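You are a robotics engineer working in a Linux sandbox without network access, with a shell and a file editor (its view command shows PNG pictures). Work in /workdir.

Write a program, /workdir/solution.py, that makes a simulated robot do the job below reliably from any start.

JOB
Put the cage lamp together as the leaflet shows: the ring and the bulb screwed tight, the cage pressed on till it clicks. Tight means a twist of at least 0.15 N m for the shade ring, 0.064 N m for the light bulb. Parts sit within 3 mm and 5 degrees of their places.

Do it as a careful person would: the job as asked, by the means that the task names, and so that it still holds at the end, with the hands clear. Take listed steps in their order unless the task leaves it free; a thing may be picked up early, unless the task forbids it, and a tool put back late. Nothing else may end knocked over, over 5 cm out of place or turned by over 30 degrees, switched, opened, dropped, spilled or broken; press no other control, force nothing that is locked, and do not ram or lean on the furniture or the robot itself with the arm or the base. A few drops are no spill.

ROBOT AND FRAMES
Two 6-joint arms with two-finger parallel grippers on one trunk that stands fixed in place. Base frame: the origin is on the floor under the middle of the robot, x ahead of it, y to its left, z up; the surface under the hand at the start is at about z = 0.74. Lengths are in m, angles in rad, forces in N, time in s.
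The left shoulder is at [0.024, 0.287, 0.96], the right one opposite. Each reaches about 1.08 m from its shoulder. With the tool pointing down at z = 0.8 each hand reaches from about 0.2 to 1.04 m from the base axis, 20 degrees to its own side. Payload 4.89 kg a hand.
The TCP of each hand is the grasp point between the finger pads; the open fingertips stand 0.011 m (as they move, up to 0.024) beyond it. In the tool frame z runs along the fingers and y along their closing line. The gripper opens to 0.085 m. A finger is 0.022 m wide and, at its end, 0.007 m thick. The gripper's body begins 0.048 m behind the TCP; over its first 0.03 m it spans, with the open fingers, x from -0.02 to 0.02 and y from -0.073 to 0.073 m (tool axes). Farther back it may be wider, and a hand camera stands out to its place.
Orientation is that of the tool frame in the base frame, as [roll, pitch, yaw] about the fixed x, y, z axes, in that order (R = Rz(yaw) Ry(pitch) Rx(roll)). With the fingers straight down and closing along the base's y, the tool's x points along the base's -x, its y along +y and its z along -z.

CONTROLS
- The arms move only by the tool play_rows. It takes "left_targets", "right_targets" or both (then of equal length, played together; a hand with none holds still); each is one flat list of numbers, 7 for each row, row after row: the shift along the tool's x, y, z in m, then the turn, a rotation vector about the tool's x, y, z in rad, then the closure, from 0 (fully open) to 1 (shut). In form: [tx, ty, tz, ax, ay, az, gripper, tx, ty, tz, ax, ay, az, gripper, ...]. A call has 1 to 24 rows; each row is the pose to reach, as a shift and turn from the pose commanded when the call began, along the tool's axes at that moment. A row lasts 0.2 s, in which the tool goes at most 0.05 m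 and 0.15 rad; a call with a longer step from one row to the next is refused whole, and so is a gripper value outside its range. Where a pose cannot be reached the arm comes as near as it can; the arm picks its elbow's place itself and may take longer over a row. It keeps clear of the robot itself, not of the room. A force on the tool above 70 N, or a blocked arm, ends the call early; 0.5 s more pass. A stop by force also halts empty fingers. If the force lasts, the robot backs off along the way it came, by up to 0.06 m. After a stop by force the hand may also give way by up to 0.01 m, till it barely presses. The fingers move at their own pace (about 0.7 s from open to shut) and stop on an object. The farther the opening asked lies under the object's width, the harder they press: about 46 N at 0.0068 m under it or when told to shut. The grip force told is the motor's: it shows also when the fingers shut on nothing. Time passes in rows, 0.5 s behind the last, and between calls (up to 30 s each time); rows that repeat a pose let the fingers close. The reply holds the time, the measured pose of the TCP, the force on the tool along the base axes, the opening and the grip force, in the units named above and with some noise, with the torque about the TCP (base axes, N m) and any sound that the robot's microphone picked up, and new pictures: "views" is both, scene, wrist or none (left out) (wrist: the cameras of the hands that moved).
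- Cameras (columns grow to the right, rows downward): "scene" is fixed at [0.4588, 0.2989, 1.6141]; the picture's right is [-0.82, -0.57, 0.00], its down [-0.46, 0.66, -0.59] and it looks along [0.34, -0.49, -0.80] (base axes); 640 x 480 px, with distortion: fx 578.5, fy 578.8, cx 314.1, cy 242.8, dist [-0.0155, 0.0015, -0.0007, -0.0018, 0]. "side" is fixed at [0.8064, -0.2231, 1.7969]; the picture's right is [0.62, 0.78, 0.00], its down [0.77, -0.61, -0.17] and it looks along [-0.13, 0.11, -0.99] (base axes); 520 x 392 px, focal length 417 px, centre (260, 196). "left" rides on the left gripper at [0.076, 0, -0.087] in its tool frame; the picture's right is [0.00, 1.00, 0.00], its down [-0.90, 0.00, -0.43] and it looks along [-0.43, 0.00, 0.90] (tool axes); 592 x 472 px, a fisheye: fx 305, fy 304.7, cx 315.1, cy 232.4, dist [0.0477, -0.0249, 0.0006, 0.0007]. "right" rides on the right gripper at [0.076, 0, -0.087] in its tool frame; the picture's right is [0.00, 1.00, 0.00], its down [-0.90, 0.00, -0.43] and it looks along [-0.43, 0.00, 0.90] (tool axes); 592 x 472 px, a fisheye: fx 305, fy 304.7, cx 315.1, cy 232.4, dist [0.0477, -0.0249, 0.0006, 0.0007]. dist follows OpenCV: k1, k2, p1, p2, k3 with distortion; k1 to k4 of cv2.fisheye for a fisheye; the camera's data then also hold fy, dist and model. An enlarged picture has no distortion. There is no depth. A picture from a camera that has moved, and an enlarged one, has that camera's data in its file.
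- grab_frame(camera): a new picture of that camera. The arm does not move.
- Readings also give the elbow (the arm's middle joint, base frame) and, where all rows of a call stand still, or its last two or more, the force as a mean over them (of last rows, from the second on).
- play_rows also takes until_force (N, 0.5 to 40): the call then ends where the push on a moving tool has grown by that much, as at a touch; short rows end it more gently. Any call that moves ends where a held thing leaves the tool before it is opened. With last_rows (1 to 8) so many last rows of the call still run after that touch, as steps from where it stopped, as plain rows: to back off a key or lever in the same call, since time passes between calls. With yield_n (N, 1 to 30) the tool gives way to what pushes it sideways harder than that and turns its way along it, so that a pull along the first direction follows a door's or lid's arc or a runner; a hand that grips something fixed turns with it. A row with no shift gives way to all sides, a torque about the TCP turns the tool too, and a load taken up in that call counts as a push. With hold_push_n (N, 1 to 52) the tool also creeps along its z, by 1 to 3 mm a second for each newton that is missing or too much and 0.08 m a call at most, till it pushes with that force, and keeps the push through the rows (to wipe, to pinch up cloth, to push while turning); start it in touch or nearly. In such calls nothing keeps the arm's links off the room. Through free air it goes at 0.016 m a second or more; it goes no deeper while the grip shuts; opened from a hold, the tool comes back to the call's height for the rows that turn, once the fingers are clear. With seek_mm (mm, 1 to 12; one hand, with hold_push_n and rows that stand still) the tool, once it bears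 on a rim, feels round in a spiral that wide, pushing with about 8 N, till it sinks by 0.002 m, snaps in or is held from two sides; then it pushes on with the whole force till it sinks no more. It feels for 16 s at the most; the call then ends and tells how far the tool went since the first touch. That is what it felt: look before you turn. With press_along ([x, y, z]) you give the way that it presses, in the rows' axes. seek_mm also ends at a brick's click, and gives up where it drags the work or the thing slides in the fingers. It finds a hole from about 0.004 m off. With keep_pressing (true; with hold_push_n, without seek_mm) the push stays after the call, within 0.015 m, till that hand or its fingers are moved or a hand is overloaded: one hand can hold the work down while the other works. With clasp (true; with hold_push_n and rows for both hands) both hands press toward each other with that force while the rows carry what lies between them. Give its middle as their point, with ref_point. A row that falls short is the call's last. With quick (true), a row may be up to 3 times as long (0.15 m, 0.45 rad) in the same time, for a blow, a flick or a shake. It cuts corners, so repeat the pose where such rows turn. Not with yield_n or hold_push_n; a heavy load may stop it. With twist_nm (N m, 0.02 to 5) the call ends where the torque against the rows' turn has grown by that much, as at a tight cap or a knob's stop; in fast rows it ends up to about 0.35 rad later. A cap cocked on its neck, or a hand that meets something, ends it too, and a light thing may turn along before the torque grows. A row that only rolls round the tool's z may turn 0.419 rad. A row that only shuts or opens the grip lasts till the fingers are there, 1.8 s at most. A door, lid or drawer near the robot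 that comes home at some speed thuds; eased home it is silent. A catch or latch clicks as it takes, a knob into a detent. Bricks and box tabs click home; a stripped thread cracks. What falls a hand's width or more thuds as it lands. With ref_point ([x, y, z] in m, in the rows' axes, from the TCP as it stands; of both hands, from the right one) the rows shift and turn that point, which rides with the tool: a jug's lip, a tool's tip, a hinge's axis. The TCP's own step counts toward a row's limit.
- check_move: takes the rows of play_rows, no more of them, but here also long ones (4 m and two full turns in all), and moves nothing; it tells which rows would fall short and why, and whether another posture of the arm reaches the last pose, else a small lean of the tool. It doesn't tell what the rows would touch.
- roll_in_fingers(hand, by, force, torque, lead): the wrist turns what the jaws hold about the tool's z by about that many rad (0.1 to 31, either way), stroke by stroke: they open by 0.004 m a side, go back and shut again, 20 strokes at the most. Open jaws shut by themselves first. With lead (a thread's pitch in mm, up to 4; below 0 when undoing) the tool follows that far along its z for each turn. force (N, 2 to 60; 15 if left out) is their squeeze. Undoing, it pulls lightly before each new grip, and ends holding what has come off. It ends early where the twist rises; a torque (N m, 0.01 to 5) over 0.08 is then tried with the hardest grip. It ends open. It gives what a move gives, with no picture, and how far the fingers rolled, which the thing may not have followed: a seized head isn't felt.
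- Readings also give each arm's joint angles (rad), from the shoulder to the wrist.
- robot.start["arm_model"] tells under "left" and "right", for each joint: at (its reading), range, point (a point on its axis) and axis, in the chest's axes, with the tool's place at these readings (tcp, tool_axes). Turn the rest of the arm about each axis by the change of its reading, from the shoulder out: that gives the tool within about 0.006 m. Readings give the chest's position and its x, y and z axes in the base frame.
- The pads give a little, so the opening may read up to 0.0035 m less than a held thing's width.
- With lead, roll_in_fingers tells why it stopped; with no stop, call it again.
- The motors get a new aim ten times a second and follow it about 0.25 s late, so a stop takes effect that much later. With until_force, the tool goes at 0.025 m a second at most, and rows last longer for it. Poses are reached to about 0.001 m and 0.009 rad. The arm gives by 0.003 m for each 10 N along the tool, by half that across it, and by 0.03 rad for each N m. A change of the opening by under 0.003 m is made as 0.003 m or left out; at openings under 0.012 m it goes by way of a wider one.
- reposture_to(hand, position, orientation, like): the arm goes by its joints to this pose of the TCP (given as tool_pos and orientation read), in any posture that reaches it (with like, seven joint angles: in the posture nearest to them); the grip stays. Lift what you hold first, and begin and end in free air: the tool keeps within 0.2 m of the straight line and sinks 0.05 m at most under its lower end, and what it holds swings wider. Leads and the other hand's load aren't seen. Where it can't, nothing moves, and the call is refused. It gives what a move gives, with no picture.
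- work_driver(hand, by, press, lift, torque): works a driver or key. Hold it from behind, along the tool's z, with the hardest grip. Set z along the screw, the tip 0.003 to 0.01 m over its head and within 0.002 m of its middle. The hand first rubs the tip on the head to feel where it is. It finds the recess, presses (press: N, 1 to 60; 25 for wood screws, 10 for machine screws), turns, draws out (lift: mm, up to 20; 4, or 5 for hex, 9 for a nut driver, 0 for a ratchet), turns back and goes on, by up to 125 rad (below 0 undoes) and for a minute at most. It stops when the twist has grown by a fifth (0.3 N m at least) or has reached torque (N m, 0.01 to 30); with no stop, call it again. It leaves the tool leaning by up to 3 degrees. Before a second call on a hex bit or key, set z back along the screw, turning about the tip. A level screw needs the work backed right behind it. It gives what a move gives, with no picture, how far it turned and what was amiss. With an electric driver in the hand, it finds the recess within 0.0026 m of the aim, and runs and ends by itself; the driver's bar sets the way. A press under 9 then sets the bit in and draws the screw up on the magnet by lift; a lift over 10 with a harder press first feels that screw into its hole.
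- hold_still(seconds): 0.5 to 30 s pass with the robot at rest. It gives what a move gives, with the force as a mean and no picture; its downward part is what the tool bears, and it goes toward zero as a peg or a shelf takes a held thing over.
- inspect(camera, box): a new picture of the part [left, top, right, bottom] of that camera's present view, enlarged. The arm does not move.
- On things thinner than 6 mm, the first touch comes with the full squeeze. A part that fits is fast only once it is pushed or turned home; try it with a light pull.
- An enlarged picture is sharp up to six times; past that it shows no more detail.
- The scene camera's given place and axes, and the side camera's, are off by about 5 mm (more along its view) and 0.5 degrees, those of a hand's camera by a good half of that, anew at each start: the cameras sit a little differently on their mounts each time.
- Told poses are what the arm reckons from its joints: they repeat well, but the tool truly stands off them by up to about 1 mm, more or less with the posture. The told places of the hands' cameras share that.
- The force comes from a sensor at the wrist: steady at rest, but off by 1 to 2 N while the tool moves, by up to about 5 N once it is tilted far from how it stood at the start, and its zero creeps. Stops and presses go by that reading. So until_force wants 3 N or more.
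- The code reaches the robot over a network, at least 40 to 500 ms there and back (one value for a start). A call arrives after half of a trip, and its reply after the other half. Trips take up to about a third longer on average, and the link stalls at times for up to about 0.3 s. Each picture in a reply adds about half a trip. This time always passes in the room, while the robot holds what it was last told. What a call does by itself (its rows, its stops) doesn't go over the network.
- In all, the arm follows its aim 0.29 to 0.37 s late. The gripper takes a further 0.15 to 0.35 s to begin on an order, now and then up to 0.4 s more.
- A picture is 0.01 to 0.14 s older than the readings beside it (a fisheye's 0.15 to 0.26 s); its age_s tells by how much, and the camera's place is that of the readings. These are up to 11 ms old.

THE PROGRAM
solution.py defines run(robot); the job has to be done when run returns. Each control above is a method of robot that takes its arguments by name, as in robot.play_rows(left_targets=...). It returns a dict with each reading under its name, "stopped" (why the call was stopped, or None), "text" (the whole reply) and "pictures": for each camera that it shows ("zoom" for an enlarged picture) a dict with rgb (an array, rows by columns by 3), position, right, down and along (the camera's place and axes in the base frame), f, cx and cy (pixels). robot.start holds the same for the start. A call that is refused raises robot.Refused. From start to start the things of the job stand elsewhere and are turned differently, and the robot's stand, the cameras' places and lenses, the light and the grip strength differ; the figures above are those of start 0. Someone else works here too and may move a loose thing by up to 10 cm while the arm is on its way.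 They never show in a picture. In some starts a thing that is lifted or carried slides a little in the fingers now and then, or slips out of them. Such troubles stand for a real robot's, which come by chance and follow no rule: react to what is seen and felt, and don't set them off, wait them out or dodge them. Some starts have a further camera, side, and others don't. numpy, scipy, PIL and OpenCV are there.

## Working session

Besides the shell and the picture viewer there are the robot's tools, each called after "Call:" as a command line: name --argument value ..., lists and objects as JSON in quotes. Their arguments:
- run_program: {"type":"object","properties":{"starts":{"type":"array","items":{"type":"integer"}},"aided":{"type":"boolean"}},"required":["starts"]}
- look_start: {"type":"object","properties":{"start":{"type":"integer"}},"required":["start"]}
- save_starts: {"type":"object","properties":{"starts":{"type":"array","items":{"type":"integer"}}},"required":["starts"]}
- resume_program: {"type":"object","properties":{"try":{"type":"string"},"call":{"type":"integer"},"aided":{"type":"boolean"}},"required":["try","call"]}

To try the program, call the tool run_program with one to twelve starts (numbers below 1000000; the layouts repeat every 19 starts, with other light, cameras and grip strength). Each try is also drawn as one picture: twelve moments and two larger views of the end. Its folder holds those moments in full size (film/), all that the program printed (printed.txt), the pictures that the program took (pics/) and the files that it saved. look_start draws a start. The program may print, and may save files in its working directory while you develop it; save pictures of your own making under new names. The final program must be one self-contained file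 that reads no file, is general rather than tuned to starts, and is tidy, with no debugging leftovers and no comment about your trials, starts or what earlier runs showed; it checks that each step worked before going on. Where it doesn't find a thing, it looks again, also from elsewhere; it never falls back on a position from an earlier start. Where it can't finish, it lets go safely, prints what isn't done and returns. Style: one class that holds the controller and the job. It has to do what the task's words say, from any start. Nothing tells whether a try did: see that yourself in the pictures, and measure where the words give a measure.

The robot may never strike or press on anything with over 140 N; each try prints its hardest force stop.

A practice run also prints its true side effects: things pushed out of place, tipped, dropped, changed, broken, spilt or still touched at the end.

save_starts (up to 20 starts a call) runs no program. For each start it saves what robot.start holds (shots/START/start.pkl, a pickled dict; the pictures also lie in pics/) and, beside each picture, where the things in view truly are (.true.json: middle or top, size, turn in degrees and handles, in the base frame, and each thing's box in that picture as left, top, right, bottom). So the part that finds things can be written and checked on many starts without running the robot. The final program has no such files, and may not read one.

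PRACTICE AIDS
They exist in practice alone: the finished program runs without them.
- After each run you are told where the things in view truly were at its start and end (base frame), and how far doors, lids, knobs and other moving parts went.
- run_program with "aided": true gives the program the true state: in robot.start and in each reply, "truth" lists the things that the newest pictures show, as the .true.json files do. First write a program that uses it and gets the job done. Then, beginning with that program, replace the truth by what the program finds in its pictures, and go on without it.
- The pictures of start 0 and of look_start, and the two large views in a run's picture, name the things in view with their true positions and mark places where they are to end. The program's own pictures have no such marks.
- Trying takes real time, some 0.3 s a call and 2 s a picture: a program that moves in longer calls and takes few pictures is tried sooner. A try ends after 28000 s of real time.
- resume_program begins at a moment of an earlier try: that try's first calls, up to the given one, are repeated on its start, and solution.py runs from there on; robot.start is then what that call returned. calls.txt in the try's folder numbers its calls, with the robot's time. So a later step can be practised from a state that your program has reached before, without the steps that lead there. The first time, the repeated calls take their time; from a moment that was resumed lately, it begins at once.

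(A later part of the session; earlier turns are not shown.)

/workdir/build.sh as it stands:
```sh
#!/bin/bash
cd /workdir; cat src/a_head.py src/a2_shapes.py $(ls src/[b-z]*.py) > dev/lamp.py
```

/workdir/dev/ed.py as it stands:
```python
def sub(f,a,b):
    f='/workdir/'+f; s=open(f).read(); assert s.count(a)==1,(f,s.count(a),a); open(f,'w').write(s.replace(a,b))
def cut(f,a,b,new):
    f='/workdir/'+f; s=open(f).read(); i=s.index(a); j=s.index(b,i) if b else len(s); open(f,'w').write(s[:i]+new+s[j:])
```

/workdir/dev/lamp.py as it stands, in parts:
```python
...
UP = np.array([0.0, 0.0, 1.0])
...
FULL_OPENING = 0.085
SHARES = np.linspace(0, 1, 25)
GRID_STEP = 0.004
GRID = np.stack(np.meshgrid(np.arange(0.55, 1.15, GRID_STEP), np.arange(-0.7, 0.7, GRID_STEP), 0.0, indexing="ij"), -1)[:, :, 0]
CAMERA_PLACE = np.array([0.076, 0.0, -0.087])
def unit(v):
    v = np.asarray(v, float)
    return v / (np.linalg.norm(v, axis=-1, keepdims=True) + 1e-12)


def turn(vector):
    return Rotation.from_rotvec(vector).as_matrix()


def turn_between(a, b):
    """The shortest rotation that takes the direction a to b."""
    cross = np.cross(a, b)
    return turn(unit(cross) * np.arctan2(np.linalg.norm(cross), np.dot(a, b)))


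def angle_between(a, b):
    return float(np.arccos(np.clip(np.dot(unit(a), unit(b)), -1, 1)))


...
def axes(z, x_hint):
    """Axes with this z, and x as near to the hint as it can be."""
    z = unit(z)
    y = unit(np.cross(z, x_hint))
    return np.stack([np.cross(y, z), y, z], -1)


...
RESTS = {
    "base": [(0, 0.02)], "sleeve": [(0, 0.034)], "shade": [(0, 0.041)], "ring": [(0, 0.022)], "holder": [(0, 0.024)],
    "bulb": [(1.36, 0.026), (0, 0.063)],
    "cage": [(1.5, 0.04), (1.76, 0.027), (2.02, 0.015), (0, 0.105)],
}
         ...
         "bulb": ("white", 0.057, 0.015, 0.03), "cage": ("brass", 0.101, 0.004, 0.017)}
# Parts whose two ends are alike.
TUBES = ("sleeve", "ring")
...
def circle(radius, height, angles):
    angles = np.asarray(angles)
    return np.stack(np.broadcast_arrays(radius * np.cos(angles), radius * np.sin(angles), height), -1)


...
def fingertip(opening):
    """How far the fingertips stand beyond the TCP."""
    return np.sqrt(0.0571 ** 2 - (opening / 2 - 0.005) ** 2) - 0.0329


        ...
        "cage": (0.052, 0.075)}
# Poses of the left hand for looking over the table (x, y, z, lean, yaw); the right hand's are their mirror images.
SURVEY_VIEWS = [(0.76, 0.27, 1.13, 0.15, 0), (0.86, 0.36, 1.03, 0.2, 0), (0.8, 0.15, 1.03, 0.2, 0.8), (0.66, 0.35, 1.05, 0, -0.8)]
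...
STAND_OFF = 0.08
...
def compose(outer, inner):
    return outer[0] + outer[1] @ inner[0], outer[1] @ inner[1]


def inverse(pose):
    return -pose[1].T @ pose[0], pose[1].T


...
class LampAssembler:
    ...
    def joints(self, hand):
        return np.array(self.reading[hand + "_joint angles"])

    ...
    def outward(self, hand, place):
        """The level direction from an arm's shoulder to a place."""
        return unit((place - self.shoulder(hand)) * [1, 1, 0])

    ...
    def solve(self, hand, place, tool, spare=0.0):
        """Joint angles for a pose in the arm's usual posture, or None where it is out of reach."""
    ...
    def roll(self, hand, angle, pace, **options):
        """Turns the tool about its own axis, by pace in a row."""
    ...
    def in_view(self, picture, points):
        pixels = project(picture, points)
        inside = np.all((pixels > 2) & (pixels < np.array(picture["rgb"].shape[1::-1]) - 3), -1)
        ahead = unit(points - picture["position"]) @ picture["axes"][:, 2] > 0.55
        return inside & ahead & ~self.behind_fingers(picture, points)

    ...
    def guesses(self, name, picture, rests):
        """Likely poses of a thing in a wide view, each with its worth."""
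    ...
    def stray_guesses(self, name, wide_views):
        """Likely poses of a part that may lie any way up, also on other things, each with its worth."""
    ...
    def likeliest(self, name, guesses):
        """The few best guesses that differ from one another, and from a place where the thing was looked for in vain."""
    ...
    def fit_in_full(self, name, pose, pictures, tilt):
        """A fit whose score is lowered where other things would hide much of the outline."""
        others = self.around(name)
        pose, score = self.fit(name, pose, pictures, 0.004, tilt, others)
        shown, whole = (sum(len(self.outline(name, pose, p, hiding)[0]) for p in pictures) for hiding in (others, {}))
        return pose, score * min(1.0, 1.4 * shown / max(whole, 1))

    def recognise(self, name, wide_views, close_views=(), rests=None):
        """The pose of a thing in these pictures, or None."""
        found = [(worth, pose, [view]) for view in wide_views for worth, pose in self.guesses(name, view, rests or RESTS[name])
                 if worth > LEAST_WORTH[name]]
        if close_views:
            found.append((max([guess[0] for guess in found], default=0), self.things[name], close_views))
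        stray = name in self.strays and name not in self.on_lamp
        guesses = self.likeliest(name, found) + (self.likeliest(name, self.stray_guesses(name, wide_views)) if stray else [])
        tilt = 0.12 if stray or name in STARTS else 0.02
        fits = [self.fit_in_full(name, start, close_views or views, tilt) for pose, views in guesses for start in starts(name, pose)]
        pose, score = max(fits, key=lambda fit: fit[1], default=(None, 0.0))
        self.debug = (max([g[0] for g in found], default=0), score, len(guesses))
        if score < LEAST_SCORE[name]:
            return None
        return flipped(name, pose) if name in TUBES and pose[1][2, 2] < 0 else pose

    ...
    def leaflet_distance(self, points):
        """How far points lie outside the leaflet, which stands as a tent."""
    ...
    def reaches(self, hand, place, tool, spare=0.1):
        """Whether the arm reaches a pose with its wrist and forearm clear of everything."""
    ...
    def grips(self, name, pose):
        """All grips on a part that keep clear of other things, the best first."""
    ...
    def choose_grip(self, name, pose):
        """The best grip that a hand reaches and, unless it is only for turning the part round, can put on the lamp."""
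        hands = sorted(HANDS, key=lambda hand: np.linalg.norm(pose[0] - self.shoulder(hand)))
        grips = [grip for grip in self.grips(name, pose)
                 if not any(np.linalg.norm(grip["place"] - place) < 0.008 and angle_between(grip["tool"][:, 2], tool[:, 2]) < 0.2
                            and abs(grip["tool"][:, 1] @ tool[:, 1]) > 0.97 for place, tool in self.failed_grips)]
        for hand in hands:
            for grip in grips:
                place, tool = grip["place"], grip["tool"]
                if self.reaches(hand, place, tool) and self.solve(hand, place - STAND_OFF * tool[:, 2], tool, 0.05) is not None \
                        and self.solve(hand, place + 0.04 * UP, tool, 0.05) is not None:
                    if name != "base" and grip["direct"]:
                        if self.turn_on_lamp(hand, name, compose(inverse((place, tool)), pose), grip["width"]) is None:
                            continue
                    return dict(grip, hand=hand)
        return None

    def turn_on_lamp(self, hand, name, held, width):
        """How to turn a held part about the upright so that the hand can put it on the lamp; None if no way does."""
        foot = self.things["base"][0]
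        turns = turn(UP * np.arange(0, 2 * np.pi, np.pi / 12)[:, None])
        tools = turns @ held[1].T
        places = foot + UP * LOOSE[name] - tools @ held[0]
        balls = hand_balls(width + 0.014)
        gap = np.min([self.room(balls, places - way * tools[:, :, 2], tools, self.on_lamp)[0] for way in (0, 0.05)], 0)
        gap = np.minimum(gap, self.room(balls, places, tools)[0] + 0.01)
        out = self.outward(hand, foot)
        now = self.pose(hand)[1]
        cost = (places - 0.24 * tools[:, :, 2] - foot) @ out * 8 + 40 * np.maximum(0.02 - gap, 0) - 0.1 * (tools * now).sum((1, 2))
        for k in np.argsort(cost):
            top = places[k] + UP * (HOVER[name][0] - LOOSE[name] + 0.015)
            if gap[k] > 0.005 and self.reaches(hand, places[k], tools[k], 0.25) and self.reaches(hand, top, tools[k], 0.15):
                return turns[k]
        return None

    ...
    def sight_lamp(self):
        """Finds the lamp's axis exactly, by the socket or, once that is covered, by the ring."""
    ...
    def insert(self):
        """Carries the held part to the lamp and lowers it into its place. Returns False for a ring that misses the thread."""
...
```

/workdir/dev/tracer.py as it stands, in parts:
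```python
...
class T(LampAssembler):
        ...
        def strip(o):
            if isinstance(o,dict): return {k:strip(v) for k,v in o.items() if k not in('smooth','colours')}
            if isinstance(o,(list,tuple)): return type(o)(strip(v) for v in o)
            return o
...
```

```bash
cd /workdir && cat src/g_job.py; cat dev/tracer.py dev/driver.py
```

```text
    # ------------------------------------------------------------ handling

    def take_hold(self, name, place, tool, width):
        """Goes in on a part from the stand-off, shuts the fingers and checks what they hold."""
        hand = self.hand
        self.move(hand, place - np.dot(place - self.pose(hand)[0], tool[:, 2]) * tool[:, 2], tool)
        if self.move(hand, place, tool, step=0.005, until_force=6)["stopped"]:
            raise RuntimeError(f"the fingers met something on their way to the {name}")
        self.move(hand, place, tool)
        self.set_opening(hand, 0.0)
        self.move(hand, settle=2)
        found = self.reading[hand + "_width"]
        if not width - (0.009 if name == "cage" else 0.003) < found < width + 0.003:
            raise RuntimeError(f"the fingers didn't find the {name}")
        return found

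    def let_go(self):
        """Opens the fingers a little and draws the hand back along its axis."""
        hand, self.held = self.hand, None
        self.set_opening(hand, min(self.reading[hand + "_width"] + 0.014, FULL_OPENING))
        self.shift(hand, -STAND_OFF * self.pose(hand)[1][:, 2], step=0.02)

    def pick(self, name, pose):
        """Picks a loose thing up. Returns whether the grip is fit for putting it on the lamp."""
        grip = self.choose_grip(name, pose)
        if grip is None:
            raise RuntimeError(f"no grip reaches the {name}")
        self.use(grip["hand"])
        self.set_opening(self.hand, grip["opening"])
        place, tool, seen = grip["place"], grip["tool"], pose
        self.travel(place - STAND_OFF * tool[:, 2], tool)
        for away in (STAND_OFF, STAND_OFF / 2):
            self.move(self.hand, place - away * tool[:, 2], tool, step=0.005, until_force=6)
            seen = self.refit(name, seen, 0.002, 0.02)
            place = compose(seen, compose(inverse(pose), (grip["place"], tool)))[0]
            if np.linalg.norm(place - grip["place"]) > 0.008 or angle_between(seen[1][:, 2], pose[1][:, 2]) > 0.2:
                raise RuntimeError(f"the {name} has moved")
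        self.failed_grips.append((place, tool))
        self.strays[name] = place
        width = self.take_hold(name, place, tool, grip["width"])
        self.failed_grips.clear()
        self.held = dict(name=name, width=width, pose=compose(inverse(self.pose(self.hand)), seen), origin=seen)
        del self.things[name]
        self.shift(self.hand, UP * (0.01 if name == "base" else 0.03), step=0.01)
        self.sight_held()
        return grip["direct"]

    def put_down(self, pose):
        """Sets the held thing on the table by touch."""
        name = self.held["name"]
        place, tool = compose(pose, inverse(self.held["pose"]))
        if name == "base":
            self.move(self.hand, place + UP * 0.01, tool, step=0.015)
        else:
            self.travel(place + UP * 0.02, tool)
        if not self.move(self.hand, place - UP * 0.025, tool, step=0.002, until_force=4)["stopped"]:
            raise RuntimeError(f"the {name} found no support")
        self.things[name] = self.held_pose()
        self.let_go()

    def line_up(self, height, rotation):
        """Brings the held part over the lamp's axis, upright and at this height."""
        for _ in range(4):
            self.sight_held()
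            pose = (self.sight_lamp() + UP * height, rotation)
            foot, now = self.held_pose()
            place, tool = compose((pose[0], upright(now)), inverse(self.held["pose"]))
            self.move(self.hand, place, tool, step=0.01)
            if np.linalg.norm((foot - pose[0])[:2]) < 0.001 and angle_between(now[:, 2], UP) < 0.025:
                break

    def insert(self):
        """Carries the held part to the lamp and lowers it into its place. Returns False for a ring that misses the thread."""
        hand, name = self.hand, self.held["name"]
        rotation = self.turn_on_lamp(hand, name, self.held["pose"], self.held["width"])
        if rotation is None:
            raise RuntimeError(f"the {name} can't be put on in this grip")
        place, tool = compose((self.things["base"][0] + UP * HOVER[name][0], rotation), inverse(self.held["pose"]))
        self.carry_low(place)
        self.shift(hand, UP * max(place[2] - self.pose(hand)[0][2], 0), step=0.02)
        self.travel(place, tool)
        for height in HOVER[name][:-1]:
            self.line_up(height, rotation)
        for _ in range(3):
            above = self.held_pose()[0][2] - self.things["base"][0][2]
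            if self.shift(hand, UP * (HOVER[name][-1] - above), step=0.005, until_force=6)["stopped"]:
                break
            self.line_up(HOVER[name][-1], rotation)
            self.shift(hand, UP * (ENTRY[name] + 0.005 - HOVER[name][-1]), step=0.01)
            self.shift(hand, UP * (LOOSE[name] - 0.006 - ENTRY[name] - 0.005), step=0.002, until_force=5)
            above = self.held_pose()[0][2] - self.things["base"][0][2]
            if name == "ring" and above < LOOSE[name] - 0.0045:
                return False
            if above < LOOSE[name] + 0.004:
                self.things[name], self.on_lamp[name] = self.held_pose(), above
                self.set_lamp(self.things["base"][0])
                self.let_go()
                return True
        raise RuntimeError(f"the {name} doesn't go onto the lamp")

    def turn_over(self):
        """Passes the held ring to the other hand, which takes it from its other end."""
        giver, held = self.hand, self.held
        taker, side = HANDS[giver == "left"], np.sign(self.shoulder(giver)[1])
        self.travel(HAND_OVER, axes(heading(-side), -UP))
        self.sight_held()
        pose = flipped(held["name"], self.held_pose())
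        (_, height), width = GRIPS[held["name"]][0][:2]
        place, tool = pose[0] + pose[1][:, 2] * height, axes(-pose[1][:, 2], self.pose(giver)[1][:, 1] * np.sign(self.pose(giver)[1][0, 1]))
        self.hand, self.held = taker, None
        try:
            self.set_opening(taker, width + 0.018)
            self.travel(place - 2 * STAND_OFF * tool[:, 2], tool)
            width = self.take_hold(held["name"], place, tool, width)
        except RuntimeError:
            self.let_go()
            self.hand, self.held = giver, held
            raise
        self.hand = giver
        self.let_go()
        self.use(taker)
        self.held = dict(held, width=width, pose=compose(inverse(self.pose(taker)), pose))
        self.sight_held()

    def check_seat(self, name):
        """Looks whether a part sits straight on the lamp; if it doesn't, it counts as loose again."""
        foot = self.things["base"][0]
        self.on_lamp.pop(name, None)
        pose = self.things[name] = self.refit(name, self.things[name], [0.001, 0.001, 0.003], 0.03)
        off = pose[0] - foot
        if np.linalg.norm(off[:2]) > 0.004 or off[2] > LOOSE[name] + 0.004 or angle_between(pose[1][:, 2], UP) > 0.09:
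            raise RuntimeError(f"the {name} sits askew")
        self.on_lamp[name] = off[2] if name in TWIST else LOOSE[name]
        self.set_lamp(foot)

    def over_lamp(self, height, opening):
        """Brings the hand upright over the lamp, and finds the lamp's axis."""
        self.use(self.hand or "right")
        foot = self.things["base"][0]
        self.set_opening(self.hand, opening)
        self.travel(foot + UP * (height + 0.05), axes(-UP, -self.outward(self.hand, foot)))
        return self.sight_lamp()

    def twist(self):
        return self.reading[self.hand + "_torque"][2]

    def stroke(self, name, zero):
        """Turns a gripped part down its thread as far as the wrist goes. Returns whether it came tight."""
        hand = self.hand
        while self.joints(hand)[6] < 2.4:
            if self.roll(hand, 2.5 - self.joints(hand)[6], 0.1, hold_push_n=8, twist_nm=0.06)["stopped"]:
                for _ in range(20):
                    self.roll(hand, 0.02, 0.02, hold_push_n=12)
                    if self.twist() - zero > TWIST[name]:
                        return True
                    if self.twist() - zero < 0.03:
                        break
        return False

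    # ------------------------------------------------------------- the job

    def place_base(self):
        """Stands the base where both hands can work on it."""
        foot = self.locate("base")[0]
        self.note_bare((self.bare > 0) | (np.linalg.norm((GRID - foot)[..., :2], axis=2) < 0.078))
        spot = self.work_place()
        if np.linalg.norm((spot - foot)[:2]) > 0.015:
            self.pick("base", self.things["base"])
            self.put_down((spot, upright(self.held_pose()[1])))
            self.set_lamp(np.r_[self.things["base"][0][:2], self.table])

    def put_on(self, name):
        """Puts a loose part on the lamp, turning it round on the table first if it lies the wrong way."""
        if name in self.on_lamp:
            return
        for _ in range(4):
            if self.pick(name, self.locate(name)):
                break
            self.put_down(self.resting_pose())
        else:
            raise RuntimeError(f"the {name} still lies the wrong way round")
        if not self.insert():
            self.turn_over()
            if not self.insert():
                raise RuntimeError(f"the {name} misses the thread either way up")
        self.check_seat(name)

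    def screw(self, name):
        """Screws a part down, stroke by stroke, until it is tight."""
        self.put_on(name)
        (_, height), width = GRIPS[name][0][:2]
        height += 0.002
        foot = self.over_lamp(self.on_lamp[name] + height, width + 0.014)
        self.check_seat(name)
        hand = self.hand
        for _ in range(9):
            self.roll(hand, -2.8 - self.joints(hand)[6], 0.4)
            place, tool = foot + UP * (self.on_lamp[name] + height), axes(-UP, self.pose(hand)[1][:, 0])
            self.move(hand, np.r_[place[:2], self.pose(hand)[0][2]], tool)
            zero = self.twist()
            self.take_hold(name, place, tool, width)
            self.move(hand, settle=4, hold_push_n=8)
            start = self.pose(hand)[0][2]
            tight = self.stroke(name, zero)
            self.on_lamp[name] += self.pose(hand)[0][2] - start
            self.set_lamp(foot)
            if tight:
                break
            self.set_opening(hand, width + 0.012)
        self.let_go()
        self.check_seat(name)
        if not tight or self.on_lamp[name] > SEAT[name] + 0.003:
            raise RuntimeError(f"the {name} doesn't screw home")

    def press_cage(self):
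        """Presses on the cage's knob with the shut fingertips, harder and harder, until it clicks."""
        self.put_on("cage")
        foot = self.over_lamp(LOOSE["cage"] + CAGE_TOP, FULL_OPENING)
        self.check_seat("cage")
        hand = self.hand
        place = foot + UP * (LOOSE["cage"] + CAGE_TOP + fingertip(0.0))
        self.set_opening(hand, 0.0)
        self.move(hand, place + UP * 0.012)
        if not self.move(hand, place - UP * 0.008, step=0.002, until_force=4)["stopped"]:
            raise RuntimeError("the fingers didn't find the cage's knob")
        for force in (15, 25, 35, 45, 52):
            self.move(hand, settle=8, hold_push_n=force)
            if self.clicked:
                break
        self.shift(hand, UP * STAND_OFF, step=0.02)
        if not self.clicked:
            raise RuntimeError("the cage doesn't click")

    def free_hand(self):
        """Puts back what the working hand holds, and draws it clear."""
        if self.held:
            self.shift(self.hand, UP * (0.0 if self.held["name"] == "base" else 0.03), step=0.01)
            self.put_down(self.held["origin"])
        elif self.hand:
            self.let_go()

    def attempt(self, step, *arguments):
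        """Does a step; after a mishap it frees the hand, looks the table over and tries again."""
        for tried in range(TRIES):
            try:
                if tried:
                    self.free_hand()
                if tried or not self.things:
                    self.survey()
                step(*arguments)
                return True
            except (RuntimeError, self.robot.Refused) as trouble:
                print(f"Trouble: {trouble}.")
        return False

    def assemble(self):
        steps = [("standing the base within reach", self.place_base),
                 ("setting up the right camera", self.calibrate_camera, "right"),
                 ("setting up the left camera", self.calibrate_camera, "left"),
                 ("putting on the sleeve", self.put_on, "sleeve"),
                 ("putting on the shade", self.put_on, "shade"),
                 ("screwing on the ring", self.screw, "ring"),
                 ("screwing in the bulb", self.screw, "bulb"),
                 ("pressing on the cage", self.press_cage)]
        while steps and self.attempt(*steps[0][1:]):
            steps.pop(0)
        for leave in ([self.free_hand] if steps else []) + [self.park]:
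            try:
                leave()
            except (RuntimeError, self.robot.Refused) as trouble:
                print(f"Trouble: {trouble}.")
        print("Not done: " + ", ".join(step[0] for step in steps) + "." if steps else "The lamp is put together.")


def run(robot):
    LampAssembler(robot).assemble()
import time,pickle,functools
from lamp import *
np.set_printoptions(precision=4,suppress=True,linewidth=200)
TN={'base':('lamp base',0.041),'sleeve':('brass sleeve',0.015),'shade':('enamel shade',0.018),'ring':('shade ring',0.009),'bulb':('light bulb',0.04),'cage':('wire cage',0.0545)}
class T(LampAssembler):
    truth={}; depth=0; last_score=0; fits=[]
    def log(s,*a):
        with open('trace.txt','a') as f: print('%6.1f'%s.reading['clock'],'#%d'%s.calls,' '*s.depth,*a,file=f)
    calls=0
    def call(s,c,**a):
        r=super().call(c,**a); s.calls+=1
        for t in r.get('truth') or []: s.truth[t['name']]=t
        extra=[l for l in r['text'].split('\n') if not l.startswith(('left_','right_','chest','clock','truth','picture')) and 'joints allow' not in l and l.strip()]
        h=s.hand or 'left'
        if (r.get('stopped') or any('heard' in e for e in extra)) and h+'_tool_pos' in r: s.log('  stop:',[e[:110] for e in extra],r[h+'_tool_pos'],r[h+'_contact_force'],r[h+'_torque'][2],r[h+'_width'],r.get('heard'))
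        return r
    def dump(s,tag,x):
        def strip(o):
            if isinstance(o,dict): return {k:strip(v) for k,v in o.items() if k not in('smooth','colours')}
            if isinstance(o,(list,tuple)): return type(o)(strip(v) for v in o)
            return o
        pickle.dump((strip(x),{k:v for k,v in s.__dict__.items() if k in('things','on_lamp','hand','held','table','leaflet','bare','mount','closure','strays','doubted')},{k:v for k,v in s.reading.items() if k!='pictures'},dict(s.truth)),open('%04d_%s.pkl'%(s.reading['clock'],tag),'wb'))
    def twist(s):
        t=super().twist(); s.log(' twist',t,'j7 %.2f'%s.joints(s.hand)[6],'z',s.pose(s.hand)[0][2],s.reading[s.hand+'_contact_force']); return t
    def err(s,name,pose):
        if name not in TN or TN[name][0] not in s.truth: return ''
        t=s.truth[TN[name][0]]; return 'err %s tilt %.1f/%d'%(np.round(1000*(pose[0]+pose[1][:,2]*TN[name][1]-t['centre']),1),np.degrees(angle_between(pose[1][:,2],UP)),t['tilt'])
    def fit(s,name,pose,pictures,shift,tilt,others=None):
        r=super().fit(name,pose,pictures,shift,tilt,others); s.last_score=r[1]; s.last_pics=pictures; return r
    def refit(s,name,pose,*a):
        try: r=super().refit(name,pose,*a)
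        except RuntimeError: s.log(' refit',name,'FAILED %.2f'%s.last_score); s.dump('refit_fail',(name,pose,a,s.last_pics)); raise
        s.log(' refit',name,'%.2f'%s.last_score,'d',np.round(1000*(r[0]-pose[0]),1),'%.1f'%np.degrees(angle_between(r[1][:,2],pose[1][:,2])),s.err(name,r)); return r
    def sight_lamp(s):
        b=s.things['base'][0]
        try: return super().sight_lamp()
        finally: s.log(' lamp %.2f'%s.last_score,'d',np.round(1000*(s.things['base'][0]-b),1),s.err('base',s.things['base']))
    def recognise(s,name,*a,**k):
        r=super().recognise(name,*a,**k)
        if (r is None and name!='holder' and s.depth<3 or len(a)>1 and name in('bulb','cage','ring') or name in s.strays and name not in s.on_lamp): s.dump('rec_'+name+('_fail' if r is None else ''),(name,a,k))
        s.log(' recognise',name,'%.2f/%.2f/%d'%s.debug,None if r is None else (np.round(r[0],3),s.err(name,r))); return r
    def choose_grip(s,name,pose):
        t=time.time(); g=super().choose_grip(name,pose)
        s.log(' grip',name,g and (g['hand'],'cost %.2f'%g['cost'],'direct',bool(g['direct']),'w',g['width'],round(g['opening'],3),'z',np.round(g['tool'][:,2],2),'x',np.round(g['tool'][:,0],2),'lean %.2f'%angle_between(-g['tool'][:,2],pose[1][:,2])),'%.1fs'%(time.time()-t)); return g
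    def take_hold(s,*a):
        try: return super().take_hold(*a)
        finally: s.log(' hold',s.reading[s.hand+'_width'],s.reading[s.hand+'_contact_force'])
    def calibrate(s,*a):
        r=super().calibrate(*a); s.log(' calib',r[0],r[1][0],r[2]); return r
def wrap(n):
    def f(s,*a,**k):
        s.log(n,*[x for x in a if isinstance(x,str)]); s.depth+=1
        try: return getattr(LampAssembler,n)(s,*a,**k)
        except Exception as e: s.log('!!',n,e); raise
        finally: s.depth-=1
    setattr(T,n,f)
for n in 'survey place_base calibrate_camera put_on pick put_down insert screw press_cage free_hand check_hold check_seat locate turn_over carry_low'.split():
    if hasattr(LampAssembler,n): wrap(n)
import sys
sys.path.insert(0,'/workdir/dev')
from tracer import *
def run(robot):
    T(robot).assemble()
```

```bash
cd /workdir && cat dev/ed.py && cat > /tmp/e.py <<'EOF'
from ed import *
import re
def edit(path, old, new):
    s=open(path).read(); assert s.count(old)==1,(path,old,s.count(old)); open(path,'w').write(s.replace(old,new))
edit('src/d_find.py',"        self.debug = (max([g[0] for g in found], default=0), score, len(guesses))\n","")
edit('dev/tracer.py',"'%.2f/%.2f/%d'%s.debug","'%.2f'%s.best")
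edit('dev/tracer.py',"        r=super().recognise(name,*a,**k)\n","        s.best=0; r=super().recognise(name,*a,**k)\n")
edit('dev/tracer.py',"    def sight_lamp(s):","    def fit_in_full(s,*a):\n        r=super().fit_in_full(*a); s.best=max(s.best,r[1]); return r\n    def sight_lamp(s):")
edit('src/g_job.py',"""        while self.joints(hand)[6] < 2.4:
            if self.roll(""","""        for _ in range(25):
            if self.joints(hand)[6] > 2.4:
                break
            if self.roll(""")
s=open('src/a_head.py').read().rstrip('\n')+'\n\n\n'; open('src/a_head.py','w').write(s)
s=open('src/a2_shapes.py').read().strip('\n')+'\n\n\n'; open('src/a2_shapes.py','w').write(s)
EOF
PYTHONPATH=dev python /tmp/e.py && ./build.sh && awk 'length>120{print FILENAME":"FNR": "length}' src/*.py | wc -l; awk 'length>130{print FILENAME":"FNR": "length}' src/*.py; python -m pyflakes dev/lamp.py; python -m pycodestyle --max-line-length=130 dev/lamp.py | head; tail -5 src/a2_shapes.py; head -5 src/b_motion.py
```

```text
def sub(f,a,b):
    f='/workdir/'+f; s=open(f).read(); assert s.count(a)==1,(f,s.count(a),a); open(f,'w').write(s.replace(a,b))
def cut(f,a,b,new):
    f='/workdir/'+f; s=open(f).read(); i=s.index(a); j=s.index(b,i) if b else len(s); open(f,'w').write(s[:i]+new+s[j:])
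42
src/d_find.py:141: 134
src/d_find.py:184: 133
src/d_find.py:211: 134
src/e_plan.py:58: 132
src/e_plan.py:124: 131
src/g_job.py:110: 140

def starts(name, pose):
    return [pose] + [changed(name, pose, np.r_[0, 0, 0, pose[1] @ vector]) for vector in STARTS.get(name, [])]




class LampAssembler:
    """The controller of both arms and their cameras, and the job."""
python3.13: No module named pyflakes
python3.13: No module named pycodestyle
```

```bash
cd /workdir && sed -i '1{/^$/d}' src/b_motion.py && sed -i '1{/^$/d}' src/b_motion.py && awk 'length>120{print FILENAME":"FNR": "$0}' src/*.py
```

```text
src/a2_shapes.py:13:              [(0, 0.087), (0.0115, 0.087), (0.0115, 0.093), (0.009, 0.093), (0.009, 0.107), (0.007, 0.109), (0, 0.109)]],
src/a2_shapes.py:15: HULLS = dict(PROFILES, cage=[[(0, 0), (0.0326, 0), (0.032, 0.065), (0.0245, 0.083), (0.009, 0.094), (0.009, 0.109), (0, 0.109)]])
src/a2_shapes.py:50: BLOBS = {"sleeve": ("brass", 0.015, 0.019, 0.034), "shade": ("green", 0.02, 0.045, 0.088), "ring": ("white", 0.009, 0.021, 0.034),
src/a2_shapes.py:115: # part's axis, how far the TCP may stay behind the point, and a cost. Grips with a cost only serve to lay a part out anew.
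src/a2_shapes.py:139: VIEW = {"base": (0.04, 0.085), "sleeve": (0.015, 0.045), "shade": (0.02, 0.095), "ring": (0.009, 0.045), "bulb": (0.042, 0.06),
src/a2_shapes.py:142: SURVEY_VIEWS = [(0.76, 0.27, 1.13, 0.15, 0), (0.86, 0.36, 1.03, 0.2, 0), (0.8, 0.15, 1.03, 0.2, 0.8), (0.66, 0.35, 1.05, 0, -0.8)]
src/a_head.py:14: GRID = np.stack(np.meshgrid(np.arange(0.55, 1.15, GRID_STEP), np.arange(-0.7, 0.7, GRID_STEP), 0.0, indexing="ij"), -1)[:, :, 0]
src/b_motion.py:95:             if self.held and (reply[hand + "_width"] < self.held["width"] - 0.002 or "left the tool" in str(reply["stopped"])):
src/b_motion.py:137:             rows = [[0.0] * 5 + [float(k * angle / count), self.closure[hand]] for k in range(1, min(20, count - first) + 1)]
src/c_fit.py:21:             hidden |= (share < 1) & (z < fingertip(picture["opening"]) + 0.002) & (y > inner - 0.001) & (y < outer + 0.004)
src/c_fit.py:69:         colours = sum(sample(picture["smooth"], project(picture, spots + s * tangents)) for s in (-0.0007, 0, 0.0007)) / 3
src/c_fit.py:123:                 scores = strength[np.arange(len(rows)), cells].mean(1) - 0.001 * (((total + tries) / spread) ** 2).sum(1)
src/c_fit.py:148:             off = [(base[0] + x[6:] + UP * SOCKET_TOP - self.mounted(picture, x[:6])["position"]) @ picture["axes"] - rim
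src/d_find.py:14:             tones = cv2.GaussianBlur(np.dstack([(red + green + blue) / 3, red - blue, green - (red + blue) / 2]), (0, 0), 0.6)
src/d_find.py:30:                 "wire": cv2.dilate(np.clip(hollow / 0.5, 0, 1) * expit((-light - 0.6) / 0.1), np.ones((3, 3), np.uint8)),
src/d_find.py:64:                 worth += weight * self.share(picture, colour, spots[:, None] + circle(radius, rise, np.arange(12) * np.pi / 6))
src/d_find.py:86:         rounds = circle(1.0, 0.0, np.arange(12) * np.pi / 6) @ axes(keys - picture["position"], heading(0)).transpose(0, 2, 1)
src/d_find.py:91:         """The mean of a judgement of key points over the pictures that show them, less their way from the last known place."""
src/d_find.py:122:             face = np.array([(0.37 * rise, side, rise) for rise in (0, 0.14, 0.27) for side in np.linspace(-half, half, 7)])
src/d_find.py:134:         keys = keys[(gap > 0) & (gap < np.linalg.norm(balls[:, :3], axis=1).max()) & (self.leaflet_distance(keys) > 0.02)]
src/d_find.py:135:         worth = self.over_views(name, pictures, keys, lambda picture, shown: self.blob_worth(name, picture, keys[shown]))
src/d_find.py:141:                 weight * self.share(picture, tone, keys[shown, None] + (points - UP * key) @ turns) for tone, points, weight in marks)
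src/d_find.py:146:             keys, ways = keys + random.normal(0, 0.012 * spread, keys.shape), unit(ways + random.normal(0, spread, keys.shape))
src/d_find.py:159:         """The few best guesses that differ from one another, and from a place where the thing was looked for in vain."""
src/d_find.py:177:         found = [(worth, pose, [view]) for view in wide_views for worth, pose in self.guesses(name, view, rests or RESTS[name])
src/d_find.py:182:         guesses = self.likeliest(name, found) + (self.likeliest(name, self.stray_guesses(name, wide_views)) if stray else [])
src/d_find.py:184:         fits = [self.fit_in_full(name, start, close_views or views, tilt) for pose, views in guesses for start in starts(name, pose)]
src/d_find.py:210:         nearest = np.argmin([np.linalg.norm(spots - p["position"], axis=2) + ~self.in_view(p, spots) for p in pictures], 0)
src/d_find.py:211:         bare, white = (np.choose(nearest, [self.share(p, colour, spots[:, :, None]) * self.in_view(p, spots) for p in pictures]) > 0.5
src/d_find.py:214:         paper = cv2.morphologyEx((white & (GRID[..., 0] > 0.9)).astype(np.uint8), cv2.MORPH_CLOSE, np.ones((3, 3), np.uint8))
src/d_find.py:223:             self.leaflet = (ends.mean(0) - 0.004 * heading(yaw), turn(UP * yaw), max(seen, LEAFLET_WIDTH - seen) + 0.004)
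src/e_plan.py:15:         cells = np.clip(np.round((points - GRID[0, 0])[..., :2] / GRID_STEP).astype(int), 0, np.array(GRID.shape[:2]) - 1)
src/e_plan.py:58:         legs = [(line[0], tools[0])] * int(line[0, 2] > start[2] + 0.002) + [(line[-1], tool)] * int(line[-1, 2] > place[2] + 0.002)
src/e_plan.py:100:                  if not any(np.linalg.norm(grip["place"] - place) < 0.008 and angle_between(grip["tool"][:, 2], tool[:, 2]) < 0.2
src/e_plan.py:105:                 if self.reaches(hand, place, tool) and self.solve(hand, place - STAND_OFF * tool[:, 2], tool, 0.05) is not None \
src/e_plan.py:124:         cost = (places - 0.24 * tools[:, :, 2] - foot) @ out * 8 + 40 * np.maximum(0.02 - gap, 0) - 0.1 * (tools * now).sum((1, 2))
src/e_plan.py:127:             if gap[k] > 0.005 and self.reaches(hand, places[k], tools[k], 0.25) and self.reaches(hand, top, tools[k], 0.15):
src/e_plan.py:166:                 turned = turn_between(unit(behind * [1, 1, 0]), turn(UP * yaw) @ self.outward(hand, spots[k])) @ rotation
src/f_look.py:20:             if self.room(hand_balls(FULL_OPENING), place, tool)[0] > 0.02 and self.reaches(self.hand, place, tool, 0.15):
src/f_look.py:72:         known, self.things = self.things, {other: pose for other, pose in self.things.items() if other not in self.on_lamp}
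src/g_job.py:74:         """Carries the held part to the lamp and lowers it into its place. Returns False for a ring that misses the thread."""
src/g_job.py:110:         place, tool = pose[0] + pose[1][:, 2] * height, axes(-pose[1][:, 2], self.pose(giver)[1][:, 1] * np.sign(self.pose(giver)[1][0, 1]))
```

```bash
cd /workdir && cp dev/lamp.py /tmp/lamp_before.py && cat > /tmp/e.py <<'EOF'
from ed import *
A,H,B,C,D,E,F,G=['src/'+n+'.py' for n in 'a2_shapes a_head b_motion c_fit d_find e_plan f_look g_job'.split()]
sub(A,"(0.009, 0.107), (0.007, 0.109), (0, 0.109)]],\n}","(0.009, 0.107), (0.007, 0.109),\n              (0, 0.109)]],\n}")
sub(A,"(0.009, 0.094), (0.009, 0.109), (0, 0.109)]])","(0.009, 0.094), (0.009, 0.109),\n                              (0, 0.109)]])")
cut(A,'BLOBS = {','# Parts whose two','''BLOBS = {"sleeve": ("brass", 0.015, 0.019, 0.034), "shade": ("green", 0.02, 0.045, 0.088),
         "ring": ("white", 0.009, 0.021, 0.034), "bulb": ("white", 0.057, 0.015, 0.03),
         "cage": ("brass", 0.101, 0.004, 0.017)}
''')
sub(A,"""# part's axis, how far the TCP may stay behind the point, and a cost. Grips with a cost only serve to lay a part out anew.""",
"""# part's axis, how far the TCP may stay behind the point, and a cost. Grips with a cost only serve to lay a part
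# out anew.""")
cut(A,'VIEW = {','# Poses of the left','''VIEW = {"base": (0.04, 0.085), "sleeve": (0.015, 0.045), "shade": (0.02, 0.095), "ring": (0.009, 0.045),
        "bulb": (0.042, 0.06), "cage": (0.052, 0.075)}
''')
sub(A,"(0.8, 0.15, 1.03, 0.2, 0.8), (0.66","(0.8, 0.15, 1.03, 0.2, 0.8),\n                (0.66")
sub(H,'np.arange(-0.7, 0.7, GRID_STEP), 0.0, indexing="ij"), -1)[:, :, 0]','np.arange(-0.7, 0.7, GRID_STEP), 0.0,\n                            indexing="ij"), -1)[:, :, 0]')
sub(B,"""< self.held["width"] - 0.002 or "left the tool" in""","""< self.held["width"] - 0.002\n                              or "left the tool" in""")
sub(B,"self.closure[hand]] for k in range(1, min(20","self.closure[hand]]\n                    for k in range(1, min(20")
sub(C,"""            hidden |= (share < 1) & (z < fingertip(picture["opening"]) + 0.002) & (y > inner - 0.001) & (y < outer + 0.004)""",
"""            hidden |= ((share < 1) & (z < fingertip(picture["opening"]) + 0.002)
                       & (y > inner - 0.001) & (y < outer + 0.004))""")
sub(C,"spots + s * tangents)) for s in","spots + s * tangents))\n                      for s in")
sub(C,"""scores = strength[np.arange(len(rows)), cells].mean(1) - 0.001 * (((total + tries) / spread) ** 2).sum(1)""",
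"""scores = (strength[np.arange(len(rows)), cells].mean(1)
                          - 0.001 * (((total + tries) / spread) ** 2).sum(1))""")
sub(C,"""@ picture["axes"] - rim
                   for picture, rim in pairs]""","""@ picture["axes"]
                   - rim for picture, rim in pairs]""")
sub(D,"green - (red + blue) / 2]), (0, 0), 0.6)","green - (red + blue) / 2]),\n                                     (0, 0), 0.6)")
sub(D,"expit((-light - 0.6) / 0.1), np.ones((3, 3), np.uint8)),","expit((-light - 0.6) / 0.1),\n                                   np.ones((3, 3), np.uint8)),")
sub(H,"SHARES = np.linspace(0, 1, 25)\n","SHARES = np.linspace(0, 1, 25)\nDOZEN = np.arange(12) * np.pi / 6\n")
sub(D,"circle(radius, rise, np.arange(12) * np.pi / 6))","circle(radius, rise, DOZEN))")
sub(D,"circle(1.0, 0.0, np.arange(12) * np.pi / 6)","circle(1.0, 0.0, DOZEN)")
sub(D,'"""The mean of a judgement of key points over the pictures that show them, less their way from the last known place."""','"""Key points judged in all pictures that show them: the mean, less their way from the last known place."""')
sub(D,"for rise in (0, 0.14, 0.27) for side in","for rise in (0, 0.14, 0.27)\n                             for side in")
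sub(D,"axis=1).max()) & (self.leaflet_distance(keys) > 0.02)]","axis=1).max())\n                    & (self.leaflet_distance(keys) > 0.02)]")
sub(D,"keys, lambda picture, shown: self.blob","keys,\n                                lambda picture, shown: self.blob")
sub(D,"@ turns) for tone, points, weight in marks)","@ turns)\n                for tone, points, weight in marks)")
sub(D,"""            keys, ways = keys + random.normal(0, 0.012 * spread, keys.shape), unit(ways + random.normal(0, spread, keys.shape))
""","""            keys = keys + random.normal(0, 0.012 * spread, keys.shape)
            ways = unit(ways + random.normal(0, spread, keys.shape))
""")
sub(D,'"""The few best guesses that differ from one another, and from a place where the thing was looked for in vain."""','"""The few best guesses that differ from one another, and from a place where the thing was sought in vain."""')
sub(D,"""for view in wide_views for worth, pose in self.guesses(name, view, rests or RESTS[name])
                 if worth""","""for view in wide_views
                 for worth, pose in self.guesses(name, view, rests or RESTS[name]) if worth""")
sub(D,"""        guesses = self.likeliest(name, found) + (self.likeliest(name, self.stray_guesses(name, wide_views)) if stray else [])
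""","""        guesses = self.likeliest(name, found)
        if stray:
            guesses += self.likeliest(name, self.stray_guesses(name, wide_views))
""")
sub(D,"views, tilt) for pose, views in guesses","views, tilt)\n                for pose, views in guesses")
sub(D,"~self.in_view(p, spots) for p in pictures], 0)","~self.in_view(p, spots)\n                             for p in pictures], 0)")
sub(D,"""self.in_view(p, spots) for p in pictures]) > 0.5
                       for colour in""","""self.in_view(p, spots)
                                           for p in pictures]) > 0.5 for colour in""")
sub(D,"cv2.MORPH_CLOSE, np.ones((3, 3), np.uint8))","cv2.MORPH_CLOSE,\n                                 np.ones((3, 3), np.uint8))")
sub(D,"turn(UP * yaw), max(seen,","turn(UP * yaw),\n                            max(seen,")
sub(E,"""        cells = np.clip(np.round((points - GRID[0, 0])[..., :2] / GRID_STEP).astype(int), 0, np.array(GRID.shape[:2]) - 1)
""","""        cells = np.round((points - GRID[0, 0])[..., :2] / GRID_STEP).astype(int)
        cells = np.clip(cells, 0, np.array(GRID.shape[:2]) - 1)
""")
sub(E,"""        legs = [(line[0], tools[0])] * int(line[0, 2] > start[2] + 0.002) + [(line[-1], tool)] * int(line[-1, 2] > place[2] + 0.002)
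""","""        legs = [(line[0], tools[0])] if line[0, 2] > start[2] + 0.002 else []
        legs += [(line[-1], tool)] if line[-1, 2] > place[2] + 0.002 else []
""")
cut(E,"        grips = [grip for grip in self.grips(name, pose)\n","    def turn_on_lamp",'''        grips = [grip for grip in self.grips(name, pose) if not self.has_failed(grip)]
        for hand in hands:
            for grip in grips:
                place, tool = grip["place"], grip["tool"]
                if not self.reaches(hand, place, tool):
                    continue
                if any(self.solve(hand, place + by, tool, 0.05) is None for by in (-STAND_OFF * tool[:, 2], 0.04 * UP)):
                    continue
                if name != "base" and grip["direct"]:
                    if self.turn_on_lamp(hand, name, compose(inverse((place, tool)), pose), grip["width"]) is None:
                        continue
                return dict(grip, hand=hand)
        return None

    def has_failed(self, grip):
        return any(np.linalg.norm(grip["place"] - place) < 0.008 and angle_between(grip["tool"][:, 2], tool[:, 2]) < 0.2
                   and abs(grip["tool"][:, 1] @ tool[:, 1]) > 0.97 for place, tool in self.failed_grips)

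''')
sub(E,"""* np.maximum(0.02 - gap, 0) - 0.1 * (tools * now).sum((1, 2))""","""* np.maximum(0.02 - gap, 0)\n        cost -= 0.1 * (tools * now).sum((1, 2))""")
sub(E,"""            if gap[k] > 0.005 and self.reaches(hand, places[k], tools[k], 0.25) and self.reaches(hand, top, tools[k], 0.15):""",
"""            if gap[k] > 0.005 and self.reaches(hand, places[k], tools[k], 0.25) \\
                    and self.reaches(hand, top, tools[k], 0.15):""")
sub(E,"""                turned = turn_between(unit(behind * [1, 1, 0]), turn(UP * yaw) @ self.outward(hand, spots[k])) @ rotation
""","""                way = turn(UP * yaw) @ self.outward(hand, spots[k])
                turned = turn_between(unit(behind * [1, 1, 0]), way) @ rotation
""")
sub(F,"[0] > 0.02 and self.reaches(self.hand, place, tool, 0.15):","[0] > 0.02 \\\n                    and self.reaches(self.hand, place, tool, 0.15):")
sub(F,"""        known, self.things = self.things, {other: pose for other, pose in self.things.items() if other not in self.on_lamp}
""","""        known = self.things
        self.things = {other: pose for other, pose in known.items() if other not in self.on_lamp}
""")
sub(G,'"""Carries the held part to the lamp and lowers it into its place. Returns False for a ring that misses the thread."""','"""Carries the held part to the lamp and lowers it into place. Returns False if a ring misses the thread."""')
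sub(G,"""        place, tool = pose[0] + pose[1][:, 2] * height, axes(-pose[1][:, 2], self.pose(giver)[1][:, 1] * np.sign(self.pose(giver)[1][0, 1]))
""","""        across = self.pose(giver)[1][:, 1]
        place, tool = pose[0] + pose[1][:, 2] * height, axes(-pose[1][:, 2], across * np.sign(across[0]))
""")
EOF
PYTHONPATH=dev python /tmp/e.py && ./build.sh && awk 'length>120{print FILENAME":"FNR": "$0}' src/*.py; python -c "import sys;sys.path.insert(0,'dev');import lamp" && diff <(python -c "import ast;print(ast.unparse(ast.parse(open('/tmp/lamp_before.py').read())))") <(python -c "import ast;print(ast.unparse(ast.parse(open('dev/lamp.py').read())))") | cut -c1-220; grep -n -B3 "^class\|^# Outlines\|^# Heights over" dev/lamp.py; cp dev/lamp.py solution.py
```

```text
11a12
> DOZEN = np.arange(12) * np.pi / 6
556c557
<                 worth += weight * self.share(picture, colour, spots[:, None] + circle(radius, rise, np.arange(12) * np.pi / 6))
---
>                 worth += weight * self.share(picture, colour, spots[:, None] + circle(radius, rise, DOZEN))
578c579
<         rounds = circle(1.0, 0.0, np.arange(12) * np.pi / 6) @ axes(keys - picture['position'], heading(0)).transpose(0, 2, 1)
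---
>         rounds = circle(1.0, 0.0, DOZEN) @ axes(keys - picture['position'], heading(0)).transpose(0, 2, 1)
582c583
<         """The mean of a judgement of key points over the pictures that show them, less their way from the last known place."""
---
>         """Key points judged in all pictures that show them: the mean, less their way from the last known place."""
635c636,637
<             keys, ways = (keys + random.normal(0, 0.012 * spread, keys.shape), unit(ways + random.normal(0, spread, keys.shape)))
---
>             keys = keys + random.normal(0, 0.012 * spread, keys.shape)
>             ways = unit(ways + random.normal(0, spread, keys.shape))
647c649
<         """The few best guesses that differ from one another, and from a place where the thing was looked for in vain."""
---
>         """The few best guesses that differ from one another, and from a place where the thing was sought in vain."""
669c671,673
<         guesses = self.likeliest(name, found) + (self.likeliest(name, self.stray_guesses(name, wide_views)) if stray else [])
---
>         guesses = self.likeliest(name, found)
>         if stray:
>             guesses += self.likeliest(name, self.stray_guesses(name, wide_views))
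722c726,727
<         cells = np.clip(np.round((points - GRID[0, 0])[..., :2] / GRID_STEP).astype(int), 0, np.array(GRID.shape[:2]) - 1)
---
>         cells = np.round((points - GRID[0, 0])[..., :2] / GRID_STEP).astype(int)
>         cells = np.clip(cells, 0, np.array(GRID.shape[:2]) - 1)
765c770,771
<         legs = [(line[0], tools[0])] * int(line[0, 2] > start[2] + 0.002) + [(line[-1], tool)] * int(line[-1, 2] > place[2] + 0.002)
---
>         legs = [(line[0], tools[0])] if line[0, 2] > start[2] + 0.002 else []
>         legs += [(line[-1], tool)] if line[-1, 2] > place[2] + 0.002 else []
804c810
<         grips = [grip for grip in self.grips(name, pose) if not any((np.linalg.norm(grip['place'] - place) < 0.008 and angle_between(grip['tool'][:, 2], tool[:, 2]) < 0.2 and (abs(grip['tool'][:, 1] @ tool[:, 1]) > 0.9
---
>         grips = [grip for grip in self.grips(name, pose) if not self.has_failed(grip)]
808,812c814,821
<                 if self.reaches(hand, place, tool) and self.solve(hand, place - STAND_OFF * tool[:, 2], tool, 0.05) is not None and (self.solve(hand, place + 0.04 * UP, tool, 0.05) is not None):
<                     if name != 'base' and grip['direct']:
<                         if self.turn_on_lamp(hand, name, compose(inverse((place, tool)), pose), grip['width']) is None:
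<                             continue
<                     return dict(grip, hand=hand)
---
>                 if not self.reaches(hand, place, tool):
>                     continue
>                 if any((self.solve(hand, place + by, tool, 0.05) is None for by in (-STAND_OFF * tool[:, 2], 0.04 * UP))):
>                     continue
>                 if name != 'base' and grip['direct']:
>                     if self.turn_on_lamp(hand, name, compose(inverse((place, tool)), pose), grip['width']) is None:
>                         continue
>                 return dict(grip, hand=hand)
814a824,826
>     def has_failed(self, grip):
>         return any((np.linalg.norm(grip['place'] - place) < 0.008 and angle_between(grip['tool'][:, 2], tool[:, 2]) < 0.2 and (abs(grip['tool'][:, 1] @ tool[:, 1]) > 0.97) for place, tool in self.failed_grips))
> 
826c838,839
<         cost = (places - 0.24 * tools[:, :, 2] - foot) @ out * 8 + 40 * np.maximum(0.02 - gap, 0) - 0.1 * (tools * now).sum((1, 2))
---
>         cost = (places - 0.24 * tools[:, :, 2] - foot) @ out * 8 + 40 * np.maximum(0.02 - gap, 0)
>         cost -= 0.1 * (tools * now).sum((1, 2))
868c881,882
<                 turned = turn_between(unit(behind * [1, 1, 0]), turn(UP * yaw) @ self.outward(hand, spots[k])) @ rotation
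---
>                 way = turn(UP * yaw) @ self.outward(hand, spots[k])
>                 turned = turn_between(unit(behind * [1, 1, 0]), way) @ rotation
946c960,961
<         known, self.things = (self.things, {other: pose for other, pose in self.things.items() if other not in self.on_lamp})
---
>         known = self.things
>         self.things = {other: pose for other, pose in known.items() if other not in self.on_lamp}
1097c1112
<         """Carries the held part to the lamp and lowers it into its place. Returns False for a ring that misses the thread."""
---
>         """Carries the held part to the lamp and lowers it into place. Returns False if a ring misses the thread."""
1133c1148,1149
<         place, tool = (pose[0] + pose[1][:, 2] * height, axes(-pose[1][:, 2], self.pose(giver)[1][:, 1] * np.sign(self.pose(giver)[1][0, 1])))
---
>         across = self.pose(giver)[1][:, 1]
>         place, tool = (pose[0] + pose[1][:, 2] * height, axes(-pose[1][:, 2], across * np.sign(across[0])))
74-    return values.reshape(-1, *image.shape[2:])[:count].reshape(pixels.shape[:-1] + image.shape[2:])
75-
76-
77:# Outlines (radius, height) of the round things, anticlockwise from the foot, in m.
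--
182-    inner = np.interp(z, [-0.049, -0.048, tip - 0.04, tip], [0.0, 0.012, half, half])
183-    outer = np.interp(z, [-0.075, -0.048, tip - 0.035, tip], [0.073, half + 0.032, half + 0.016, half + 0.007])
184-    return inner, outer
185:# Heights over the base's foot: where a part meets the lamp, where it rests when let go, and where it belongs.
--
282-    return [pose] + [changed(name, pose, np.r_[0, 0, 0, pose[1] @ vector]) for vector in STARTS.get(name, [])]
283-
284-
285:class LampAssembler:
```

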